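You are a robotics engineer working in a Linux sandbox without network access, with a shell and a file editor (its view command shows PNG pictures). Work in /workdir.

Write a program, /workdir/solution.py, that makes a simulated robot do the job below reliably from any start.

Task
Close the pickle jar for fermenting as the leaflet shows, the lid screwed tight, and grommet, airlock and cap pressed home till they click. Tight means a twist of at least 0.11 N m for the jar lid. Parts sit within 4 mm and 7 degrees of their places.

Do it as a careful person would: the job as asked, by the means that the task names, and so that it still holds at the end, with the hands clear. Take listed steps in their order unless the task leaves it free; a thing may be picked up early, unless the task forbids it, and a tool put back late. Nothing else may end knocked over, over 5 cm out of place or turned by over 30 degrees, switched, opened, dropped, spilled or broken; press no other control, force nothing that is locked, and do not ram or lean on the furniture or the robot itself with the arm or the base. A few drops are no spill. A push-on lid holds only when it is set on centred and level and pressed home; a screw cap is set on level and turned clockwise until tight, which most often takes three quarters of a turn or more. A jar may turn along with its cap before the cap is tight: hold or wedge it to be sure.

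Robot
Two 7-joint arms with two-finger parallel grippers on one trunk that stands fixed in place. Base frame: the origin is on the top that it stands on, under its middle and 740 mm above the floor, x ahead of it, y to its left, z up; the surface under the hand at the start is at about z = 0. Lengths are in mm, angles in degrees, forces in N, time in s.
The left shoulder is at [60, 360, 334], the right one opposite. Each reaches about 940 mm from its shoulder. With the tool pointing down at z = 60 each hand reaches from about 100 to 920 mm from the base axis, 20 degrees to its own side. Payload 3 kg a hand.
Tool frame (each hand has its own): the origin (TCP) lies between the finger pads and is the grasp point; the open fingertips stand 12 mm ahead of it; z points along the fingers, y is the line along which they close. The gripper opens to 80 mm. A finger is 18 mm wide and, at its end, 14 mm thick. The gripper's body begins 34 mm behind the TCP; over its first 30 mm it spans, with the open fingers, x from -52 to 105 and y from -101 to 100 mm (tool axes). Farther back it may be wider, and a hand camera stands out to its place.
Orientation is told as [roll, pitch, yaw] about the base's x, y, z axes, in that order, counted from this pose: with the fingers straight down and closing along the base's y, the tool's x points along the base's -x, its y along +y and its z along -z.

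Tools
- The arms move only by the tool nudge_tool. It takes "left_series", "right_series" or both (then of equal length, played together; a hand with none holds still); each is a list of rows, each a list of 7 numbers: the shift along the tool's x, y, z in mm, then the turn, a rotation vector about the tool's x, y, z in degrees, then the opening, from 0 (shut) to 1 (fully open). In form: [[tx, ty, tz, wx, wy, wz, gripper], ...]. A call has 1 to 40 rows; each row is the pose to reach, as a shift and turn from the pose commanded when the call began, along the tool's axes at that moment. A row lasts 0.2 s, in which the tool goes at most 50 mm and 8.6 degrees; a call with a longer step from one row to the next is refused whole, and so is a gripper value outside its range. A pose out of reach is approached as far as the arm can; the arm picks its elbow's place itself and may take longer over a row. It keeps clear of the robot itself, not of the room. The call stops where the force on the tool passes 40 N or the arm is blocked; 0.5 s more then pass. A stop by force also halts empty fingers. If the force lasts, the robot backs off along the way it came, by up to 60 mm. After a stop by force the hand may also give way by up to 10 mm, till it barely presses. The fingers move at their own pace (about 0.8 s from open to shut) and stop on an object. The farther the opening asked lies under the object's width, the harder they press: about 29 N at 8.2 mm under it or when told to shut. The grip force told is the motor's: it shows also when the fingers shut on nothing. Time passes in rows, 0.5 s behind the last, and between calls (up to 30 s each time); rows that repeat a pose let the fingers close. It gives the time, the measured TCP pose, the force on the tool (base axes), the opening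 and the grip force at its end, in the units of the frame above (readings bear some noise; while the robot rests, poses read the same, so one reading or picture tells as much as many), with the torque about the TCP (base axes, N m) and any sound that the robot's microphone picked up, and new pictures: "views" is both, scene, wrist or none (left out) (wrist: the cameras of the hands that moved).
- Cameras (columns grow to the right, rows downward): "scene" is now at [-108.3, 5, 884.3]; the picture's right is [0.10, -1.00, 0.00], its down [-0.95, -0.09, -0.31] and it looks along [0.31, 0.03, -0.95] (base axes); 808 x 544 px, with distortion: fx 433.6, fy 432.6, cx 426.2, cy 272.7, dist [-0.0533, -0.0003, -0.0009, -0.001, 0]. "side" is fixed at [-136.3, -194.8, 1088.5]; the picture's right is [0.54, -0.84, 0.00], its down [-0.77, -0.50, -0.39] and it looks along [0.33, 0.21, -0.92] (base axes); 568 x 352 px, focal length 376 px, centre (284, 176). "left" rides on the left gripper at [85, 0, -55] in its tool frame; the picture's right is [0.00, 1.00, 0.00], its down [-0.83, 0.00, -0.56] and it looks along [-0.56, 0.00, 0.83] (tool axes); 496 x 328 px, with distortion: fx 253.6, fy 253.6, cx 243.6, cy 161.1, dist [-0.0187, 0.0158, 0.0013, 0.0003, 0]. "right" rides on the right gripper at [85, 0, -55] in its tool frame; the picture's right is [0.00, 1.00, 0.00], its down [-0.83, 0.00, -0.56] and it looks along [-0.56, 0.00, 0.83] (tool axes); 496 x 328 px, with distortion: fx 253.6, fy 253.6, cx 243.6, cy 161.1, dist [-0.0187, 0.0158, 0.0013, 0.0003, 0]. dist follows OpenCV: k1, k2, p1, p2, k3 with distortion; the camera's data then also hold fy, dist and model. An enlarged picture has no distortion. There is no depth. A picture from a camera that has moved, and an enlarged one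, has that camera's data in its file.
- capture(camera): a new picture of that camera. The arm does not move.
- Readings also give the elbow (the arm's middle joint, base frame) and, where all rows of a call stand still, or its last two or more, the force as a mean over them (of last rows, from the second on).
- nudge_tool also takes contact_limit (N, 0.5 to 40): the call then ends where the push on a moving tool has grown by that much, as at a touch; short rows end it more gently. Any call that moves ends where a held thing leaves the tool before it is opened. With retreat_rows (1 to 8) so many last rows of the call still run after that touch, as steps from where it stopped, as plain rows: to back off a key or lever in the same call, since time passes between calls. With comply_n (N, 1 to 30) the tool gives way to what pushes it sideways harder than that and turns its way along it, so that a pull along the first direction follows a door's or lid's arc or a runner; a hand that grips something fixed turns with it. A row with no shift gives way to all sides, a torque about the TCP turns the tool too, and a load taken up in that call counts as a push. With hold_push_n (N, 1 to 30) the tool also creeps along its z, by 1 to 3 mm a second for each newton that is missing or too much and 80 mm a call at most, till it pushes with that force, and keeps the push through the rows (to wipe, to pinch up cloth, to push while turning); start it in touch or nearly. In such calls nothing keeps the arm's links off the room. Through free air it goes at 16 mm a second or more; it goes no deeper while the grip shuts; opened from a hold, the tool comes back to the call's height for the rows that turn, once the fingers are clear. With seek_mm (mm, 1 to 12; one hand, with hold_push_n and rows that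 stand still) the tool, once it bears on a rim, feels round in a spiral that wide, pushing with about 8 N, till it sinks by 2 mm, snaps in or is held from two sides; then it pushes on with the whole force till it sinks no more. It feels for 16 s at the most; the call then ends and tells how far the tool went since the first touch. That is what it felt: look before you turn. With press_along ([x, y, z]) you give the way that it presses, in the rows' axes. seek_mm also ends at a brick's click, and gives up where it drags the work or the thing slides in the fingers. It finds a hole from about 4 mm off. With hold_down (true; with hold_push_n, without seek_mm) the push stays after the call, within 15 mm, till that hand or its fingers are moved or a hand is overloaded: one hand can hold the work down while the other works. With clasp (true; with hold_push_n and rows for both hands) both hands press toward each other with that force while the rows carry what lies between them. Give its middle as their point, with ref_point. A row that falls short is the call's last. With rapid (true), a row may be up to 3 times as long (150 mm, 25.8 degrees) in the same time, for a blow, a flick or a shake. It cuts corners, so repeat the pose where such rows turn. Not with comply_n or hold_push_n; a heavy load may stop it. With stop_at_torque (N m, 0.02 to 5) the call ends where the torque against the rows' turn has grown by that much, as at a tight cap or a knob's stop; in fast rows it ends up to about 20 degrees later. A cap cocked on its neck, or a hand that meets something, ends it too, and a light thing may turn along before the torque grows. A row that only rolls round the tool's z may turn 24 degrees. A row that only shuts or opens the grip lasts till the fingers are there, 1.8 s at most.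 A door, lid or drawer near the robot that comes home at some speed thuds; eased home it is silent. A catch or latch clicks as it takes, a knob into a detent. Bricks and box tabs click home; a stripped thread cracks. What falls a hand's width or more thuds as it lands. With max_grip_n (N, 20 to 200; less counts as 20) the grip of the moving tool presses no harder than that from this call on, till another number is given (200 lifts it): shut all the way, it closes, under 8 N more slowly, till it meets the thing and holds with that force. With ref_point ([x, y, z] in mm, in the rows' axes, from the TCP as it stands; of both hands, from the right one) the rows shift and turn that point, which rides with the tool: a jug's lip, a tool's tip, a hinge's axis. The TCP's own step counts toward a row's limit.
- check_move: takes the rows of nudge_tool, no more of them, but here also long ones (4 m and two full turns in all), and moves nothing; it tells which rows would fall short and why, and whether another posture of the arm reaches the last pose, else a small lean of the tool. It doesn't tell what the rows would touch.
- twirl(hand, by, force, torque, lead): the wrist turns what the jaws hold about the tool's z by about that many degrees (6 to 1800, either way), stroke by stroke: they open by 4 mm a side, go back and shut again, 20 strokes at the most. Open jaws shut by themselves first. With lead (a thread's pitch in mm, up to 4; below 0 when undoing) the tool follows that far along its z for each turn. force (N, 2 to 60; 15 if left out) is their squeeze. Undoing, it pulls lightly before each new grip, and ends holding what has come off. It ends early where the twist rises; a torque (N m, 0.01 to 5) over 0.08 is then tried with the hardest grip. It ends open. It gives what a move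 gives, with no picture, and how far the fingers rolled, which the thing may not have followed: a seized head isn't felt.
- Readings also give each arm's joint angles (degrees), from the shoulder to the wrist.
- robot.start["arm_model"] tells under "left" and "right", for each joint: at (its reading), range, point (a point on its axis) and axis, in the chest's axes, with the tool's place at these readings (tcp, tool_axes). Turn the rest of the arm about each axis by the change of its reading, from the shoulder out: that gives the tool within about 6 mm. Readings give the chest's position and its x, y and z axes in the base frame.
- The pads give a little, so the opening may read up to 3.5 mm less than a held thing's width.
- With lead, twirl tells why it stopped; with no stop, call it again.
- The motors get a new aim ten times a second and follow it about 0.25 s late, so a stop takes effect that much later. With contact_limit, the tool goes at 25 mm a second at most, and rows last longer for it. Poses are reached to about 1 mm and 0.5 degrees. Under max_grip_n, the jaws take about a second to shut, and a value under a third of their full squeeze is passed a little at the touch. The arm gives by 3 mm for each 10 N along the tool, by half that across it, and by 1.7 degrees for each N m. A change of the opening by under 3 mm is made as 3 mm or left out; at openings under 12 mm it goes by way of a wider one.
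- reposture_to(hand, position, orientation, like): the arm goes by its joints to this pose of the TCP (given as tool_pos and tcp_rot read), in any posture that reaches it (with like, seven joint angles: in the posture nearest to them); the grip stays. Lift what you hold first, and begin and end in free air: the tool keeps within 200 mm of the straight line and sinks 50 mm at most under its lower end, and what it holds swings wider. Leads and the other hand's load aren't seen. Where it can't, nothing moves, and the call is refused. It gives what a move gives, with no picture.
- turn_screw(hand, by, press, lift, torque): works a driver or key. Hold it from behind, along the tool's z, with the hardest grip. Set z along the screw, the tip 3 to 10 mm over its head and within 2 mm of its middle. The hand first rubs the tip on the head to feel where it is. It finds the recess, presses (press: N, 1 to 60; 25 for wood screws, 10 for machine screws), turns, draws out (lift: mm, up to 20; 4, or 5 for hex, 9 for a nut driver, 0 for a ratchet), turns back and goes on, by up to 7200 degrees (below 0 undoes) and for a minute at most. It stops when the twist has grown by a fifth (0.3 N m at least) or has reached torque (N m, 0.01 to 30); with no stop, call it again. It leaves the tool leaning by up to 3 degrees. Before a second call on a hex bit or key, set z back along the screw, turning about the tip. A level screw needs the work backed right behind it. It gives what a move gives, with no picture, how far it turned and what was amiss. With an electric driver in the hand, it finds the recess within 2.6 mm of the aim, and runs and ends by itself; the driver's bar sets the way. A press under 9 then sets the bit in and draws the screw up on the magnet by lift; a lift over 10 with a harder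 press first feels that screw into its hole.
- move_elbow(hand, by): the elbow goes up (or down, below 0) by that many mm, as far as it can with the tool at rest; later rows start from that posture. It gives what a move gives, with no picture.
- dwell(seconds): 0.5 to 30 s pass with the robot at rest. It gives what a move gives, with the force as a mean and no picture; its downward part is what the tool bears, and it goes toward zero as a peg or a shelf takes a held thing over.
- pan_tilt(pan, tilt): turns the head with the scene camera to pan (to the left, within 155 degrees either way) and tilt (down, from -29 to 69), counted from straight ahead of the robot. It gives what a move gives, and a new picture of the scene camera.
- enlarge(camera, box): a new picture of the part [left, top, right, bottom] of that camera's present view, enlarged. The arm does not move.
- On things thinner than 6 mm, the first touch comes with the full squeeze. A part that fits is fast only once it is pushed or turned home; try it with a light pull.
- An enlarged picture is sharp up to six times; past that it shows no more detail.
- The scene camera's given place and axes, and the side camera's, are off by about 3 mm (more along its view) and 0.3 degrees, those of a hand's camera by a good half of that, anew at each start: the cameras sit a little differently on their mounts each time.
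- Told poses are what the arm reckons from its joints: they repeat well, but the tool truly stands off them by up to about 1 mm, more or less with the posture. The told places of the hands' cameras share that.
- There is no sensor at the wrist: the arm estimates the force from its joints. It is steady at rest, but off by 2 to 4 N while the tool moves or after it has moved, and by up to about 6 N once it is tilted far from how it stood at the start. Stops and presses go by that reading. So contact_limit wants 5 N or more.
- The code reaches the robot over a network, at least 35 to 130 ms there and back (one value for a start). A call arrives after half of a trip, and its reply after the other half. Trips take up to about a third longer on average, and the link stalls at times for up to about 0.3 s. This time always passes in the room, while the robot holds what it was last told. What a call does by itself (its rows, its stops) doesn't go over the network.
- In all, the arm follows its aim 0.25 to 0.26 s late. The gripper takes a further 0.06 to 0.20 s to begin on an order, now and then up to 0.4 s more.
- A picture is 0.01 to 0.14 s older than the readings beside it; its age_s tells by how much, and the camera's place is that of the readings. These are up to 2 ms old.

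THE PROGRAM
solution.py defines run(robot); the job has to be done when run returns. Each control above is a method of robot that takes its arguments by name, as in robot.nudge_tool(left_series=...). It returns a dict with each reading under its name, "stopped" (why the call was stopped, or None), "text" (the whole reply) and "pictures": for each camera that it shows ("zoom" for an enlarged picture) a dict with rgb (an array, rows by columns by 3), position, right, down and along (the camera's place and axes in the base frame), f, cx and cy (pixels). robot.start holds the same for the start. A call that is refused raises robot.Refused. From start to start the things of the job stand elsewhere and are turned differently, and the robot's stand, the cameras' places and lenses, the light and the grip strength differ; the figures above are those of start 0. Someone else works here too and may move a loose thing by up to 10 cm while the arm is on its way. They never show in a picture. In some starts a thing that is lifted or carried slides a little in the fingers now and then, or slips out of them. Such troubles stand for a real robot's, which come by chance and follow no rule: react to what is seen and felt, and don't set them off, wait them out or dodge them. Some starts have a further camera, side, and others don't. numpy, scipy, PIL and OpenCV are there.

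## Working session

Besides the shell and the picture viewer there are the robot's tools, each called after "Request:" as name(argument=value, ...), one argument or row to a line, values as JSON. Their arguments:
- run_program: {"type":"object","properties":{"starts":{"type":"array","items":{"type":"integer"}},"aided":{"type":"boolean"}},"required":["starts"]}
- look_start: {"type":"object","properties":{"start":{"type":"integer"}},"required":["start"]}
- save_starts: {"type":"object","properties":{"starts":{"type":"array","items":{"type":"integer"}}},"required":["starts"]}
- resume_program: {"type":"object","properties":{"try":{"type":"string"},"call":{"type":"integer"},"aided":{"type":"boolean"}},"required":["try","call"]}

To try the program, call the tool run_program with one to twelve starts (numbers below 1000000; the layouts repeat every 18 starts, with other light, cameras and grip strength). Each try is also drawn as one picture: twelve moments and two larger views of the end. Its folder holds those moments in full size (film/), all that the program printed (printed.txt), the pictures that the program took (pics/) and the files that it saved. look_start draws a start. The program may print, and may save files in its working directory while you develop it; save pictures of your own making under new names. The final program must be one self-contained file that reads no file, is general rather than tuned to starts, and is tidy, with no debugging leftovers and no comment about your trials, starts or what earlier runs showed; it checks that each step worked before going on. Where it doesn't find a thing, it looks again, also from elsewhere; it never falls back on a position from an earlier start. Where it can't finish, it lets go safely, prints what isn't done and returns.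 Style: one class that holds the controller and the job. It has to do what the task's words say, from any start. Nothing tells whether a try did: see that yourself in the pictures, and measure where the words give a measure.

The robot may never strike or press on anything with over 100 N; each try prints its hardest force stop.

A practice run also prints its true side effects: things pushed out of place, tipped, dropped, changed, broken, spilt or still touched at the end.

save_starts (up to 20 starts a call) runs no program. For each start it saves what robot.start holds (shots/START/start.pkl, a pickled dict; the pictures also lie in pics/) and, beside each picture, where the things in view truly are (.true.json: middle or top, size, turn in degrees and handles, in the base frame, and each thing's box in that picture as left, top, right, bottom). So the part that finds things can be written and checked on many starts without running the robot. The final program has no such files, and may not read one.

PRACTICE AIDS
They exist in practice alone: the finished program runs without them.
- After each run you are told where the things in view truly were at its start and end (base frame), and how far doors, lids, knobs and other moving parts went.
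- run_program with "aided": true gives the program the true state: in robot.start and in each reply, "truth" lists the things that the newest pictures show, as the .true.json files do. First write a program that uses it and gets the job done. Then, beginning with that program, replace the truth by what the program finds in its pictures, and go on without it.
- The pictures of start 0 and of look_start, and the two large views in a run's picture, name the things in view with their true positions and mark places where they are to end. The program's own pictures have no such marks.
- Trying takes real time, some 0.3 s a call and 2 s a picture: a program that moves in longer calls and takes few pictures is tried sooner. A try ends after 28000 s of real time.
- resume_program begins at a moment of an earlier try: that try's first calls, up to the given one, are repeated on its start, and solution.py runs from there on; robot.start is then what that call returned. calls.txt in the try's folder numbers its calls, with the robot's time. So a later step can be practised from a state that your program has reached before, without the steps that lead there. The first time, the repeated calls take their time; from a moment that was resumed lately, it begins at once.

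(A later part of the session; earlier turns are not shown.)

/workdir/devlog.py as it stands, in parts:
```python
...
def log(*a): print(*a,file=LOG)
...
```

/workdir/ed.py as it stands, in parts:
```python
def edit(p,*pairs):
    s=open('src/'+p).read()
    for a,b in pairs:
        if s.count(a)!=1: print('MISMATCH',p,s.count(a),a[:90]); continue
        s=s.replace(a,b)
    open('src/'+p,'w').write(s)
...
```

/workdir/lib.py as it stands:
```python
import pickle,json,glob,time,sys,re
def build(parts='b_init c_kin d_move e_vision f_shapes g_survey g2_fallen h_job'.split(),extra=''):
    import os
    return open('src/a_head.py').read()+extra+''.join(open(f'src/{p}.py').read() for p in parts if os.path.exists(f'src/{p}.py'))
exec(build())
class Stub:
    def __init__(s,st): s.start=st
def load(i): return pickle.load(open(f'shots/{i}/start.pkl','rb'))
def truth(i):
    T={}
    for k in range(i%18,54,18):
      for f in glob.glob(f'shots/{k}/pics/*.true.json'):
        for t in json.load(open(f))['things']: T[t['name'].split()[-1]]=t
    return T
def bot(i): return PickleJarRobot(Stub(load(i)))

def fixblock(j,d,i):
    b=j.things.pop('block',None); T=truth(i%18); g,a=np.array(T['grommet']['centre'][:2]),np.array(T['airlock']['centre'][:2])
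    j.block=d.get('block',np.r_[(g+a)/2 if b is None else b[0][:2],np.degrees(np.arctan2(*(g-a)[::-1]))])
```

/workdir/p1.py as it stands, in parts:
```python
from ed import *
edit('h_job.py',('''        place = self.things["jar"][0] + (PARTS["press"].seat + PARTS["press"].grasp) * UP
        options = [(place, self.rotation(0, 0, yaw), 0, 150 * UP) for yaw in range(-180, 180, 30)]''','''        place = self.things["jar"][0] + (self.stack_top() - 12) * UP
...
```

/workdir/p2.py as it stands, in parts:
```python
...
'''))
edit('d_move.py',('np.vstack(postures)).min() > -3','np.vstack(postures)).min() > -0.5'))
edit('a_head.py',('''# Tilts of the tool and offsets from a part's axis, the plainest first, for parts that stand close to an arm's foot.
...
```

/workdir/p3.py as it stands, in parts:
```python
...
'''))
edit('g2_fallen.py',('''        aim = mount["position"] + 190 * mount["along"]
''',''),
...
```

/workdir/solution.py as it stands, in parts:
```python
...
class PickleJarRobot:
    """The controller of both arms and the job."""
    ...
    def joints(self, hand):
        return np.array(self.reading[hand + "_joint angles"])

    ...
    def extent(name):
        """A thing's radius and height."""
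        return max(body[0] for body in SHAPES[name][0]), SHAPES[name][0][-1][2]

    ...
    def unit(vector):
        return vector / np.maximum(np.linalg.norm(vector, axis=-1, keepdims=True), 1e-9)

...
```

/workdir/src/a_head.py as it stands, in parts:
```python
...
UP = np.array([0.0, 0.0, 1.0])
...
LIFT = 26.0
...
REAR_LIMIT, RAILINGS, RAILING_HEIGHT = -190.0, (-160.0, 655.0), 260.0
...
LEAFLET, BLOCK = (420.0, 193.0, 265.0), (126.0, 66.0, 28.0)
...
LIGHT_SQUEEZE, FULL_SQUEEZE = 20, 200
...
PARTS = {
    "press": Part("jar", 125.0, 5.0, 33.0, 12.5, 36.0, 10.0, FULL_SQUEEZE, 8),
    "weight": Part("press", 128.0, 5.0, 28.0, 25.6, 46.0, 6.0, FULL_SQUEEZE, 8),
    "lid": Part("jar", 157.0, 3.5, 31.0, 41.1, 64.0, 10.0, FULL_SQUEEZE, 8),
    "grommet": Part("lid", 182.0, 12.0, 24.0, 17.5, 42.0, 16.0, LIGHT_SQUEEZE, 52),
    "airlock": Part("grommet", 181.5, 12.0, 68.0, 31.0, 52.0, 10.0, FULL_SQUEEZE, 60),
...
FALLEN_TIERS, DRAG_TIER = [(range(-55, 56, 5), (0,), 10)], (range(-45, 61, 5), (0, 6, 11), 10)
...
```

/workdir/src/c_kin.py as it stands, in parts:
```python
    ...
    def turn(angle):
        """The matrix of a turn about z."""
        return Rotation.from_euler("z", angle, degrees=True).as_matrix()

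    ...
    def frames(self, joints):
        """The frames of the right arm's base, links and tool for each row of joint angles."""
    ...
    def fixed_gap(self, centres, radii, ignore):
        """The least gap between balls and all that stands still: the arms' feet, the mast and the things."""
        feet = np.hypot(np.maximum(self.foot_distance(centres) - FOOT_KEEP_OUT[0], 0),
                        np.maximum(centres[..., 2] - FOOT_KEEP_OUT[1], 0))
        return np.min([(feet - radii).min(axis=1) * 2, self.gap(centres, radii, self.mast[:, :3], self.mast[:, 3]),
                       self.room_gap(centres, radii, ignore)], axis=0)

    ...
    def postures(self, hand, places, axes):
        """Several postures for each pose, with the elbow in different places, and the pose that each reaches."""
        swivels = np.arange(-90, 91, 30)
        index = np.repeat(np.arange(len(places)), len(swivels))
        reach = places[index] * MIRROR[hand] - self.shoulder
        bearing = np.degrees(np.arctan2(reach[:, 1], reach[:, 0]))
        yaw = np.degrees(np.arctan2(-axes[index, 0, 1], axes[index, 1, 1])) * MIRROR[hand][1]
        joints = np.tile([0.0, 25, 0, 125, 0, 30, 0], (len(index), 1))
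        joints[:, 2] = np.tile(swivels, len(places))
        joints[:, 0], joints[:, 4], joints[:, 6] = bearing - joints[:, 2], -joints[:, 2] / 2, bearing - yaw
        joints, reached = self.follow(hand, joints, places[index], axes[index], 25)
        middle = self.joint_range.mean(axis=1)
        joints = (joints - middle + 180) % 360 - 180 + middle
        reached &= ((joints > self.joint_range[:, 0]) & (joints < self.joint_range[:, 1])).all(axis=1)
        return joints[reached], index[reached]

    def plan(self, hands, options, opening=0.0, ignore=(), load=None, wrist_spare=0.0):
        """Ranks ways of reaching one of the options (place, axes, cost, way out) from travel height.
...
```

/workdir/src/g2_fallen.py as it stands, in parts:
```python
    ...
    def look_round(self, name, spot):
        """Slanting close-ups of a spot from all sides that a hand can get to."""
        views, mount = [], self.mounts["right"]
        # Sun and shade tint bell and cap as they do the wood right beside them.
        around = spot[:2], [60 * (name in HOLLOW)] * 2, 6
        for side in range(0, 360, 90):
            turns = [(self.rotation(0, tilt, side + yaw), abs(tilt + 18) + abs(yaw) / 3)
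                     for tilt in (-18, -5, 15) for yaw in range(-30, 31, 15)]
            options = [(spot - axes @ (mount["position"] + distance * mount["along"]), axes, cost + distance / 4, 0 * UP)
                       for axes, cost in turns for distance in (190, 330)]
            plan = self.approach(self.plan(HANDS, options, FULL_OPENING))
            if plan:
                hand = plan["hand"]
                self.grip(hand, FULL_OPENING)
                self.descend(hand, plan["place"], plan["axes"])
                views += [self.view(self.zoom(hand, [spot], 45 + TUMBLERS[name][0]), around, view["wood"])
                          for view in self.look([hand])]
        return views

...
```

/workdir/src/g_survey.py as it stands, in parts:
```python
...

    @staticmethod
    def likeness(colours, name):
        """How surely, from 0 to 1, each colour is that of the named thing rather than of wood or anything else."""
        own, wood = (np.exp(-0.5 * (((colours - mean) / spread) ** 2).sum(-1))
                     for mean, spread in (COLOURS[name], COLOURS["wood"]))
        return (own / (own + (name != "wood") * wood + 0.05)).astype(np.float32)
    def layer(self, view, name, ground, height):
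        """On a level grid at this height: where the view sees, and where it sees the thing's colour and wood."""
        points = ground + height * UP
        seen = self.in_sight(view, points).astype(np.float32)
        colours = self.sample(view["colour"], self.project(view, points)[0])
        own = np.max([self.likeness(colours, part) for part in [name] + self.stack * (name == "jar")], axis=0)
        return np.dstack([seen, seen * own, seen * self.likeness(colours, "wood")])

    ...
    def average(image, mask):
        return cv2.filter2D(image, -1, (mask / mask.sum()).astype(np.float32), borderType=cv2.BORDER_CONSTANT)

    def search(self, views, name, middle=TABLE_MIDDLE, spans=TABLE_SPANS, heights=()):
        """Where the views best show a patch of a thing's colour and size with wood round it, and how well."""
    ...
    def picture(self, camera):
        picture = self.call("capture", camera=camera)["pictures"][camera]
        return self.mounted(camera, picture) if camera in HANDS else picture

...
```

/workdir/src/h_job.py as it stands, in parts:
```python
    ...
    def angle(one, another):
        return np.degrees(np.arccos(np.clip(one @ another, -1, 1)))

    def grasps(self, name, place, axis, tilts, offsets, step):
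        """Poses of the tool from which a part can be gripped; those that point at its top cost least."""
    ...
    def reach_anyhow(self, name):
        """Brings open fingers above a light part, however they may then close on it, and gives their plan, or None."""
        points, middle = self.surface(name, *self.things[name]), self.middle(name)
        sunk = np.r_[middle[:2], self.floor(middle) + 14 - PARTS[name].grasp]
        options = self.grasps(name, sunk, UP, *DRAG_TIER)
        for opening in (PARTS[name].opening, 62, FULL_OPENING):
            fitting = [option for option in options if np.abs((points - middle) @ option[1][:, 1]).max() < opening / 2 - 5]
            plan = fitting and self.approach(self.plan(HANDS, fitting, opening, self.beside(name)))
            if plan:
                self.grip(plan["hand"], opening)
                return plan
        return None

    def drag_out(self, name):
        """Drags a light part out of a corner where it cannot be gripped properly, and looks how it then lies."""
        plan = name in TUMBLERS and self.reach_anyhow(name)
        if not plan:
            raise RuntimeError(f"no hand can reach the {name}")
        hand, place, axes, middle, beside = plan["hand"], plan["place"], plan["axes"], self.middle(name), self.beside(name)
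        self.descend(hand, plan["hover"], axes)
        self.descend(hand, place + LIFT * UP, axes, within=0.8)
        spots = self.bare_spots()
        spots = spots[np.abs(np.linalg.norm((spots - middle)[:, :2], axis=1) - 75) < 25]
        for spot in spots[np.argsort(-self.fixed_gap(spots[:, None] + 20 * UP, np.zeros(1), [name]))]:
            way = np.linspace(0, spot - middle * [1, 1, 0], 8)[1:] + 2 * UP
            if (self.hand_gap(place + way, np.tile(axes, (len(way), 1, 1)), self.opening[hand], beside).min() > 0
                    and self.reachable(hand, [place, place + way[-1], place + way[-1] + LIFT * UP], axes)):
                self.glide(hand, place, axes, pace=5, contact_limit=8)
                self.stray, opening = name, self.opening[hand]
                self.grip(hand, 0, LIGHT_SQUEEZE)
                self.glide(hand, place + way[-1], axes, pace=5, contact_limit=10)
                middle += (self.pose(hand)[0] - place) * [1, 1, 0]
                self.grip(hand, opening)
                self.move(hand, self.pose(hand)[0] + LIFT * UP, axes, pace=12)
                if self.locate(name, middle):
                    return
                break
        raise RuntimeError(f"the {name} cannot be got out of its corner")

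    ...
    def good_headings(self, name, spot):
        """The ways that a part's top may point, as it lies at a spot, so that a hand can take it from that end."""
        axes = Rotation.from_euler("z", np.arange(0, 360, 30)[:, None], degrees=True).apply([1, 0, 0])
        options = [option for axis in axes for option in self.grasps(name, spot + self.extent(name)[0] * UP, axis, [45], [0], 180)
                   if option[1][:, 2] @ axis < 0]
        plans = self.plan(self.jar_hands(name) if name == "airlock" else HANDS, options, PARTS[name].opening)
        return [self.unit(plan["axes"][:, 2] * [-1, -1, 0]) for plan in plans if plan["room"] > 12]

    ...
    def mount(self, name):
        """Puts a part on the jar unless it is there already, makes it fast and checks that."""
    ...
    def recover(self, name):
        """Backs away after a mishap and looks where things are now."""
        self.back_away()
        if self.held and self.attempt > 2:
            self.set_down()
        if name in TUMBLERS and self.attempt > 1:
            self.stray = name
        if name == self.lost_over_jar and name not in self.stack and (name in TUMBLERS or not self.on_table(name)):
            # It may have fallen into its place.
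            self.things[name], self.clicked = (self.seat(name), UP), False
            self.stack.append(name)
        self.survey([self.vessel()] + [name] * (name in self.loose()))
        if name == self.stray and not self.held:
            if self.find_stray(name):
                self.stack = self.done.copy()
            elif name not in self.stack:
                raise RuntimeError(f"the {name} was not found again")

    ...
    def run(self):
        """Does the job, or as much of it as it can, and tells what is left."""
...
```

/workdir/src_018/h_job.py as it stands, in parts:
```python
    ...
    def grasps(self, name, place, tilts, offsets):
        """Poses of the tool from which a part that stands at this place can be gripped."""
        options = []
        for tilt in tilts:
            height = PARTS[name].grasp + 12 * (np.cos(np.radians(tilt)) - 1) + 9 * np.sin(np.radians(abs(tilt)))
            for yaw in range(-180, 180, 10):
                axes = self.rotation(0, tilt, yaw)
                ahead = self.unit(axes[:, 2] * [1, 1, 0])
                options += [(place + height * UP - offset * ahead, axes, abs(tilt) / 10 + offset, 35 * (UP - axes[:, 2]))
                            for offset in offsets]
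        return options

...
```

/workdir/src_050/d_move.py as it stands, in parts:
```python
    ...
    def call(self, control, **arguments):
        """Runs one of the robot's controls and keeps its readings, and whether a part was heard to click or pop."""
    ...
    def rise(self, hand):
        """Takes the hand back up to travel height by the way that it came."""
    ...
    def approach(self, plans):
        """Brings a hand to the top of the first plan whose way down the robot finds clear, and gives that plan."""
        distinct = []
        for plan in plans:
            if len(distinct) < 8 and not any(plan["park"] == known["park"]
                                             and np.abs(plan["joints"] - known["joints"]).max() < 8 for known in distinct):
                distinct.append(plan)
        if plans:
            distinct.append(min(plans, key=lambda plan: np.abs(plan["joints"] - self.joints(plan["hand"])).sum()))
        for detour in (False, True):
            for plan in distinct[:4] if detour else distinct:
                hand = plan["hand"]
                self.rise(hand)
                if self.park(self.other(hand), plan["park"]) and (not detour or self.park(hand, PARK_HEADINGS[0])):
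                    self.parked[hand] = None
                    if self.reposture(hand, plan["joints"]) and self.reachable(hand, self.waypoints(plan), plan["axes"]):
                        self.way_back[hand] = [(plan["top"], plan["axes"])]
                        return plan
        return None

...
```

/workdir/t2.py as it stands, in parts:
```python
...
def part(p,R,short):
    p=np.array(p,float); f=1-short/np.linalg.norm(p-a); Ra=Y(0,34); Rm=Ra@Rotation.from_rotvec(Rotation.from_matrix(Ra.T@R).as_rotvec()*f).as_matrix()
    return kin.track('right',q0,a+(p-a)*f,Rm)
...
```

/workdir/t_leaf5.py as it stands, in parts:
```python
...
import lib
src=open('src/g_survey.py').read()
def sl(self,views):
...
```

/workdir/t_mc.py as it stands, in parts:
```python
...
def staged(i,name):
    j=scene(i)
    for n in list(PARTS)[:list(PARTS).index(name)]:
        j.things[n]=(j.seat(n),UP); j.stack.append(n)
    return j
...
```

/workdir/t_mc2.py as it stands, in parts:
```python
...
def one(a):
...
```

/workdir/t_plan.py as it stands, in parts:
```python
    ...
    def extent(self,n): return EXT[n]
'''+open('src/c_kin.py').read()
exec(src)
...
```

```bash
cd /workdir && python3 - <<'E'
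import glob,re
for f in sorted(glob.glob('runs/05[01]*/log.txt')+glob.glob('runs/04[68]*/log.txt')):
    last={}; n=0; lastline=''; held=''
    L=open(f).read().splitlines()
    for l in L+['  0 repos']:
        m=re.match(r"\s+plan \('(\w+)'.*(\[.*\])",l)
        if 'REFUSED' in l: n+=1
        elif re.match(r'\s*[\d.]+ repos',l):
            if n>=9: print(f[5:-8],n,'from',cur,'w',w,'->',l[:60])
            n=0
        if m: cur=(m.group(1),m.group(2))
        m=re.search(r' w ([\d.]+ [\d.-]+)',l)
        if m and 'repos' not in l: w=m.group(1)
E
grep -h "plan ('" runs/04[68]*/log.txt runs/05*/log.txt | python3 -c "
import sys,re,numpy as np
Q=np.array([eval(re.search(r'\[.*\]',l).group()) for l in sys.stdin]); print(len(Q),(Q[:,5]<0).sum(),(np.abs(Q[:,4])>100).sum()); print(Q[(Q[:,5]<0)|(np.abs(Q[:,4])>110)][:40])
import lib; print(lib.bot(0).joint_range)"
```

```text
046_start81 17 from ('left', '[-75.6, 38.3, 136.4, 133.8, -26.0, 77.3, -126.3]') w 25.1 48.0 ->  607.9 repos l [199.9, 10.9, 399.9] [0.0, 1.1, 179.8] F [-0.
046_start87 12 from ('right', '[-14.4, 18.5, 111.2, 114.5, -18.0, 73.2, -16.8]') w 41.4 30.8 ->  272.8 repos r [149.7, -19.6, 399.9] [0.0, 0.0, 119.8] F [-0
048_start92 15 from ('right', '[-51.1, 49.7, 152.1, 144.3, -32.6, 110.2, -23.2]') w 21.1 18.9 -> 1223.5 repos l [383.2, 477.4, 763.3] [0.0, 0.2, 20.1] F [-1.
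048_start94 12 from ('left', '[-30.1, 29.8, 127.2, 125.3, -24.1, 75.1, -82.3]') w 25.6 38.5 ->  148.3 repos l [190.5, -10.4, 399.9] [0.2, 0.3, -120.0] F [1
048_start94 12 from ('right', '[-21.3, 23.8, 118.1, 118.8, -21.7, 74.1, -44.8]') w 40.8 37.7 ->  216.1 repos r [189.0, -10.0, 399.9] [0.0, -0.4, 119.9] F [3
048_start96 12 from ('left', '[-21.8, 24.5, 119.2, 119.5, -22.1, 74.2, -43.9]') w 25.2 40.4 ->  122.1 repos l [196.1, 41.2, 400.1] [0.1, -0.3, -105.2] F [1
050_start103 13 from ('right', '[129.9, 30.9, -138.7, 132.2, 30.3, 122.2, 12.0]') w 31.2 35.2 ->  600.0 repos r [445.7, -69.9, 371.5] [0.4, 13.0, 38.3] F [-1
050_start112 16 from ('right', '[-21.3, 23.8, 118.1, 118.8, -21.7, 74.0, -44.8]') w 40.5 35.2 ->  192.1 repos r [189.7, -10.9, 399.8] [-0.1, -0.5, 90.0] F [1
050_start115 20 from ('right', '[-9.4, 15.3, 106.5, 112.3, -15.4, 72.8, 12.3]') w 41.1 35.1 ->  192.4 repos r [230.0, 28.0, 399.8] [-0.1, -0.3, 149.8] F [-
050_start118 10 from ('left', '[52.7, 39.9, 3.6, 59.4, 47.6, 86.9, 80.6]') w 21.1 19.9 -> 1166.6 repos l [195.4, 156.7, 399.2] [0.1, -37.0, 89.8] F [0
050_start119 9 from ('left', '[140.4, -5.9, -74.9, 108.4, -15.8, 106.8, -16.6]') w 21.3 17.5 ->  725.7 repos l [383.0, 477.9, 763.2] [0.1, 0.1, 19.7] F [-1.
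051_start12 229 from ('right', '[91.1, -29.6, -48.2, 128.7, 148.4, -23.8, 11.3]') w 15.4 16.8 ->  524.9 repos r [451.9, -98.0, 399.7] [0.4, 51.1, -134.8] F [
051_start7 240 from ('right', '[-36.7, -22.9, 44.2, 125.6, -148.0, -28.3, -21.0]') w 14.9 16.4 ->  958.4 repos l [280.8, 623.9, 763.4] [-0.1, 0.0, 50.2] F [0.
051_start7 611 from ('right', '[-36.7, -22.9, 44.2, 125.6, -148.0, -28.3, -21.0]') w 14.9 16.4 -> 1140.7 repos r [546.3, -143.8, 399.9] [-0.1, 51.9, -165.3] F
1693 4 5
[[  80.9  -39.5  -30.6  157.9  112.2   31.3   38.4]
 [  91.1  -29.6  -48.2  128.7  148.4  -23.8   11.3]
 [  86.   -28.5  -39.   133.2  136.2  -22.2   31.2]
 [ -36.7  -22.9   44.2  125.6 -148.   -28.3  -21. ]
 [ -40.7  -18.4   53.9  122.2 -142.5  -19.2  -26.1]]
[[-164.  164.]
 [ -99.   99.]
 [-164.  164.]
 [   6.  174.]
 [-164.  164.]
 [ -33.  179.]
 [-209.  119.]]
```

```bash
cd /workdir && cat > /tmp/x.py <<'E'
from ed import *
edit('c_kin.py',
('''        reached &= ((joints > self.joint_range[:, 0]) & (joints < self.joint_range[:, 1])).all(axis=1)
''','''        reached &= ((joints > self.joint_range[:, 0]) & (joints < self.joint_range[:, 1])).all(axis=1)
        # From a wrist that is bent backward, the robot finds no way into other postures with a part in the hand.
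        reached &= joints[:, 5] > 0
'''))
edit('h_job.py',
('''axis=1) - 75) < 25]''','''axis=1) - 75) < 35]'''),
('''beside).min() > 0
                    and''','''beside).min() > -1.5
                    and'''))
E
PYTHONPATH=. python3 /tmp/x.py
cat > final.sh <<'E'
python3 - <<'G'
import lib
open('solution.py','w').write(lib.build()+'\n\ndef run(robot):\n    PickleJarRobot(robot).run()\n')
G
E
sh final.sh; awk 'length>120{print FNR": "$0}' solution.py; python3 - <<'E'
import re
s=open('/workdir/solution.py').read()
for n in set(re.findall(r'\b[A-Z][A-Z_]{2,}\b',s)):
    if len(re.findall(r'\b%s\b'%n,s))<2: print('const',n)
for n in re.findall(r'def (\w+)',s):
    if len(re.findall(r'\b%s\b'%n,s))<2: print('def',n)
E
python3 -m pyflakes solution.py 2>&1 | head
```

```text
104: # How well a fallen part's silhouette has to match, at first and in the last attempts, and what counts of its hidden part.
234:         frames, points = self.frames(joints)[..., :3, :].swapaxes(2, 3), np.c_[self.balls[:, :3], np.ones(len(self.balls))]
455:         self.call("nudge_tool", **{hand + "_series": np.outer(openings, np.eye(7)[6]).tolist()}, max_grip_n=LIGHT_SQUEEZE)
493:                                              and np.abs(plan["joints"] - known["joints"]).max() < 8 for known in distinct):
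503:                     if self.reposture(hand, plan["joints"]) and self.reachable(hand, self.waypoints(plan), plan["axes"]):
817:         """How well at best the views show the folded leaflet near the jar, with wood round it, and its place and heading."""
821:         layers = np.array([[self.layer(view, "leaflet", ground, share * LEAFLET[2]) for view in views] for share in shares])
832:             end, side = (np.max([self.average(wood, ring & (edge < 0) & (sense * way > 0)) for sense in (1, -1)], axis=0)
980:         others += [(other, self.things[other][0] - 8 * (name == "bell") * UP, UP) for other in self.stack if other != name]
1014:             picture["right"] = picture["right"] * min((self.reading[hand + "_width"] + 2) / (2 * self.extent(name)[0]), 1)
1039:             options = [(spot - axes @ (mount["position"] + distance * mount["along"]), axes, cost + distance / 4, 0 * UP)
1176:                 ahead, cost = self.unit(axes[:, 2] * [1, 1, 0]), self.angle(-axes[:, 2], axis) * (0.1 if standing else 3)
1213:             fitting = [option for option in options if np.abs((points - middle) @ option[1][:, 1]).max() < opening / 2 - 5]
1225:         hand, place, axes, middle, beside = plan["hand"], plan["place"], plan["axes"], self.middle(name), self.beside(name)
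1299:         goal = np.cos(np.radians(lean)) * UP + np.sin(np.radians(lean)) * self.unit((axis - 0.05 * axes[:, 0]) * [1, 1, 0])
1353:         room = np.minimum(self.fixed_gap(spots[:, None] + 20 * UP, np.array([90.0]), ()), RAILINGS[1] - 140 - spots[:, 0])
1367:         options = [option for axis in axes for option in self.grasps(name, spot + self.extent(name)[0] * UP, axis, [45], [0], 180)
1383:         """Puts the held part on a free spot: standing if the hand can manage that, else on its side or as it is held."""
1487:         """Turns the gripped lid clockwise, pressing on it, till the tool is rolled so far; tells if it resisted twice."""
1503:         """Grips the weight or the lid on the jar by its boss, with the tool rolled so and that much higher than usual."""
1720:             print(f"Stopped, because {trouble}. Not done: " + ", ".join(name for name in PARTS if name not in self.done))
const BORDER_CONSTANT
const INTER_LINEAR
def __init__
python3.13: No module named pyflakes
```

```bash
cd /workdir && cat > /tmp/x.py <<'E'
from ed import *
edit('a_head.py',
("# How well a fallen part's silhouette has to match, at first and in the last attempts, and what counts of its hidden part.",
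 "# How well a fallen part's silhouette has to match, in early and in late attempts, and how much its hidden area counts."))
edit('c_kin.py',
('''        frames, points = self.frames(joints)[..., :3, :].swapaxes(2, 3), np.c_[self.balls[:, :3], np.ones(len(self.balls))]
''','''        frames = self.frames(joints)[..., :3, :].swapaxes(2, 3)
        points = np.c_[self.balls[:, :3], np.ones(len(self.balls))]
'''))
edit('d_move.py',
('''        self.call("nudge_tool", **{hand + "_series": np.outer(openings, np.eye(7)[6]).tolist()}, max_grip_n=LIGHT_SQUEEZE)
''','''        series = np.outer(openings, np.eye(7)[6]).tolist()
        self.call("nudge_tool", **{hand + "_series": series}, max_grip_n=LIGHT_SQUEEZE)
'''),
('''            if len(distinct) < 8 and not any(plan["park"] == known["park"]
                                             and np.abs(plan["joints"] - known["joints"]).max() < 8 for known in distinct):
''','''            if len(distinct) < 8 and all(np.abs(plan["joints"] - known["joints"]).max() >= 8
                                         for known in distinct if known["park"] == plan["park"]):
'''),
('''                hand = plan["hand"]
                self.rise(hand)
''','''                hand, waypoints = plan["hand"], [plan["hover"], plan["place"] + LIFT * UP, plan["place"]]
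                self.rise(hand)
'''),
('''self.waypoints(plan), plan''','''waypoints, plan'''),
('''    @staticmethod
    def waypoints(plan):
        return [plan["hover"], plan["place"] + LIFT * UP, plan["place"]]

''',''))
edit('g_survey.py',
('''"""How well at best the views show the folded leaflet near the jar, with wood round it, and its place and heading."""''',
 '''"""How well at best the views show the leaflet near the jar, with wood round it, and its place and heading."""'''),
('''        layers = np.array([[self.layer(view, "leaflet", ground, share * LEAFLET[2]) for view in views] for share in shares])
''','''        layers = np.array([[self.layer(view, "leaflet", ground, z) for view in views] for z in shares * LEAFLET[2]])
'''),
('''            end, side = (np.max([self.average(wood, ring & (edge < 0) & (sense * way > 0)) for sense in (1, -1)], axis=0)
''','''            end, side = (np.maximum(*(self.average(wood, ring & (edge < 0) & half) for half in (way > 0, way < 0)))
'''),
('''        others += [(other, self.things[other][0] - 8 * (name == "bell") * UP, UP) for other in self.stack if other != name]
''','''        sunk = 8 * (name == "bell") * UP
        others += [(other, self.things[other][0] - sunk, UP) for other in self.stack if other != name]
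'''),
('''            picture["right"] = picture["right"] * min((self.reading[hand + "_width"] + 2) / (2 * self.extent(name)[0]), 1)
''','''            flattened = (self.reading[hand + "_width"] + 2) / (2 * self.extent(name)[0])
            picture["right"] = picture["right"] * min(flattened, 1)
'''))
edit('g2_fallen.py',
('''            options = [(spot - axes @ (mount["position"] + distance * mount["along"]), axes, cost + distance / 4, 0 * UP)
                       for axes, cost in turns for distance in (190, 330)]
''','''            options = [(spot - axes @ (mount["position"] + away * mount["along"]), axes, cost + away / 4, 0 * UP)
                       for axes, cost in turns for away in (190, 330)]
'''))
edit('h_job.py',
('''                ahead, cost = self.unit(axes[:, 2] * [1, 1, 0]), self.angle(-axes[:, 2], axis) * (0.1 if standing else 3)
''','''                ahead = self.unit(axes[:, 2] * [1, 1, 0])
                cost = self.angle(-axes[:, 2], axis) * (0.1 if standing else 3)
'''),
('''        options = self.grasps(name, sunk, UP, *DRAG_TIER)
''','''        options = self.grasps(name, sunk, UP, *DRAG_TIER)
        widths = [2 * np.abs((points - middle) @ axes[:, 1]).max() for _, axes, _, _ in options]
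'''),
('''            fitting = [option for option in options if np.abs((points - middle) @ option[1][:, 1]).max() < opening / 2 - 5]
''','''            fitting = [option for option, width in zip(options, widths) if width < opening - 10]
'''),
('''        hand, place, axes, middle, beside = plan["hand"], plan["place"], plan["axes"], self.middle(name), self.beside(name)
''','''        hand, place, axes = plan["hand"], plan["place"], plan["axes"]
        middle, beside, opening = self.middle(name), self.beside(name), self.opening[hand]
'''),
('''self.opening[hand], beside).min()''','''opening, beside).min()'''),
('''                self.stray, opening = name, self.opening[hand]
''','''                self.stray = name
'''),
('''        goal = np.cos(np.radians(lean)) * UP + np.sin(np.radians(lean)) * self.unit((axis - 0.05 * axes[:, 0]) * [1, 1, 0])
''','''        aside = self.unit((axis - 0.05 * axes[:, 0]) * [1, 1, 0])
        goal = np.cos(np.radians(lean)) * UP + np.sin(np.radians(lean)) * aside
'''),
('''        room = np.minimum(self.fixed_gap(spots[:, None] + 20 * UP, np.array([90.0]), ()), RAILINGS[1] - 140 - spots[:, 0])
''','''        room = self.fixed_gap(spots[:, None] + 20 * UP, np.array([90.0]), ())
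        room = np.minimum(room, RAILINGS[1] - 140 - spots[:, 0])
'''),
('''        axes = Rotation.from_euler("z", np.arange(0, 360, 30)[:, None], degrees=True).apply([1, 0, 0])
        options = [option for axis in axes for option in self.grasps(name, spot + self.extent(name)[0] * UP, axis, [45], [0], 180)
''','''        foot, axes = spot + self.extent(name)[0] * UP, [self.turn(heading)[:, 0] for heading in range(0, 360, 30)]
        options = [option for axis in axes for option in self.grasps(name, foot, axis, [45], [0], 180)
'''),
('''"""Puts the held part on a free spot: standing if the hand can manage that, else on its side or as it is held."""''',
 '''"""Puts the held part on a free spot: standing if the hand can manage that, else lying or as it is held."""'''),
('''"""Turns the gripped lid clockwise, pressing on it, till the tool is rolled so far; tells if it resisted twice."""''',
 '''"""Turns the gripped lid clockwise, pressing on it, up to this roll of the tool; tells if it resisted twice."""'''),
('''"""Grips the weight or the lid on the jar by its boss, with the tool rolled so and that much higher than usual."""''',
 '''"""Grips the weight or the lid on the jar by its boss, with the tool rolled so and that much above its usual."""'''.replace("that much above its usual","that much higher up")),
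('''            print(f"Stopped, because {trouble}. Not done: " + ", ".join(name for name in PARTS if name not in self.done))
''','''            print(f"Stopped, because {trouble}. Not done: " + ", ".join(list(PARTS)[len(self.done):]))
'''))
E
PYTHONPATH=. python3 /tmp/x.py; sh final.sh;  awk 'length>120{print FNR": "$0}' solution.py; wc -l solution.py; python3 -c "import solution"; python3 t_leaf10.py 'runs/050_start11[0348]'; python3 - <<'E'
from t_mc2 import *
print(one((7,'bell',1)),one((7,'grommet',0)))
j=staged(7,'airlock'); print(len(j.good_headings('airlock',np.array([400.,0,0]))))
E
```

```text
1730 solution.py
2 runs/050_start110 [(4, 0.59, 24, 8, ''), (6, 0.77, 6, 0, '')]
5 runs/050_start113 [(4, 0.19, 137, 54, [-182, -324, 36]), (6, 0.18, 134, 58, [-202, -324, 32]), (8, 0.21, 134, 58, [-202, -324, 32]), (14, 0.23, 125, 58, [-238, -334, 32])]
6 runs/050_start114 [(4, 0.19, 17, 1, ''), (6, 0.39, 17, 3, ''), (8, 0.46, 8, 1, ''), (14, 0.57, 5, 1, '')]
10 runs/050_start118 [(4, 0.89, 45, 1, '')]
(7, 'bell', 'ok') (7, 'grommet', 'drag', array([109.,  15.]), 121, 348, 4)
316
```

```bash
cd /workdir && for s in 114 115 116 118; do grep 'stop_at_torque' runs/050_start$s/log.txt | tail -3 | cut -c1-290; done; ls runs/050_start114 | grep -v pkl; sed -n 100,104p runs/050_start114/calls.txt | cut -c1-200; cat runs/050_start114/printed.txt
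```

```text
 378.7 nudge r [196.4, 41.5, 190.1] [-0.2, -1.4, 0.1] F [1.3, 0.8, 17.2] Mz 0.0 w 41.0 41.8  {'comply_n': 2.5, 'hold_push_n': 18.0, 'stop_at_torque': 0.3} 
 411.4 nudge r [196.4, 41.1, 188.5] [0.0, 1.1, 145.3] F [-3.5, 0.8, 1.6] Mz 0.25 w 40.7 40.7  {'comply_n': 2.5, 'hold_push_n': 18.0, 'stop_at_torque': 0.3} [': the torque grew by the amount asked; the commanded pose is now the measured one']
 413.3 nudge r [196.3, 40.6, 187.7] [0.0, 1.2, 145.3] F [-2.9, -2.7, 2.4] Mz 0.07 w 40.7 40.8  {'comply_n': 2.5, 'hold_push_n': 23.400000000000002, 'stop_at_torque': 0.39} [': the torque grew by the amount asked; the commanded pose is now the measured one']
 253.5 nudge r [228.8, 28.3, 189.5] [0.0, 0.1, 0.3] F [1.0, -0.9, 16.4] Mz -0.13 w 40.6 34.0  {'comply_n': 2.5, 'hold_push_n': 18.0, 'stop_at_torque': 0.3} 
 285.7 nudge r [230.2, 28.1, 189.0] [-0.4, -0.5, 156.8] F [-1.6, -2.4, 4.2] Mz 0.12 w 41.3 34.4  {'comply_n': 2.5, 'hold_push_n': 18.0, 'stop_at_torque': 0.3} [': the torque grew by the amount asked; the commanded pose is now the measured one']
 289.0 nudge r [229.3, 27.8, 186.0] [0.0, -0.3, 139.4] F [-0.8, -3.4, 4.2] Mz -0.04 w 40.8 33.0  {'comply_n': 2.5, 'hold_push_n': 23.400000000000002, 'stop_at_torque': 0.39} [': the torque grew by the amount asked; the commanded pose is now the measured one']
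 246.6 nudge l [405.0, 224.8, 188.7] [0.5, -2.2, 150.3] F [-2.3, -4.4, 17.2] Mz 0.09 w 41.3 38.8  {'comply_n': 2.5, 'hold_push_n': 18.0, 'stop_at_torque': 0.3} 
 278.4 nudge l [401.9, 226.0, 187.7] [0.6, -1.9, -7.1] F [-2.4, 3.0, 0.9] Mz 0.13 w 40.6 36.3  {'comply_n': 2.5, 'hold_push_n': 18.0, 'stop_at_torque': 0.3} [': the torque grew by the amount asked; the commanded pose is now the measured one']
 280.4 nudge l [401.5, 226.7, 187.4] [0.2, -2.2, -7.5] F [-1.6, 3.9, -0.4] Mz -0.04 w 40.6 36.4  {'comply_n': 2.5, 'hold_push_n': 23.400000000000002, 'stop_at_torque': 0.39} [': the torque grew by the amount asked; the commanded pose is now the measured one']
 504.3 nudge l [147.5, -9.6, 187.7] [-0.4, 2.6, 90.3] F [-0.6, -1.1, 18.8] Mz 0.13 w 41.3 39.2  {'comply_n': 2.5, 'hold_push_n': 18.0, 'stop_at_torque': 0.3} 
 535.2 nudge l [147.4, -8.4, 188.7] [-0.8, 3.2, -62.3] F [-3.1, 2.1, 2.4] Mz 0.11 w 40.5 38.4  {'comply_n': 2.5, 'hold_push_n': 18.0, 'stop_at_torque': 0.3} [': the torque grew by the amount asked; the commanded pose is now the measured one']
 537.2 nudge l [147.0, -7.8, 188.1] [-0.4, 2.5, -63.0] F [-0.5, 3.3, 0.1] Mz 0.07 w 40.5 38.0  {'comply_n': 2.5, 'hold_push_n': 23.400000000000002, 'stop_at_torque': 0.39} [': the torque grew by the amount asked; the commanded pose is now the measured one']
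calls.txt
film
film.png
log.txt
pics
printed.txt
solution.py
100 245.3 s nudge_tool
101 245.4 s enlarge
102 245.7 s enlarge
103 248.1 s nudge_tool
104 248.1 s enlarge
The jar is closed: press, weight, lid, grommet, airlock, bell, cap are in their places.
real 3249 dropped ['grommet', 'cap'] attempts ['grommet', 'cap'] 5
```

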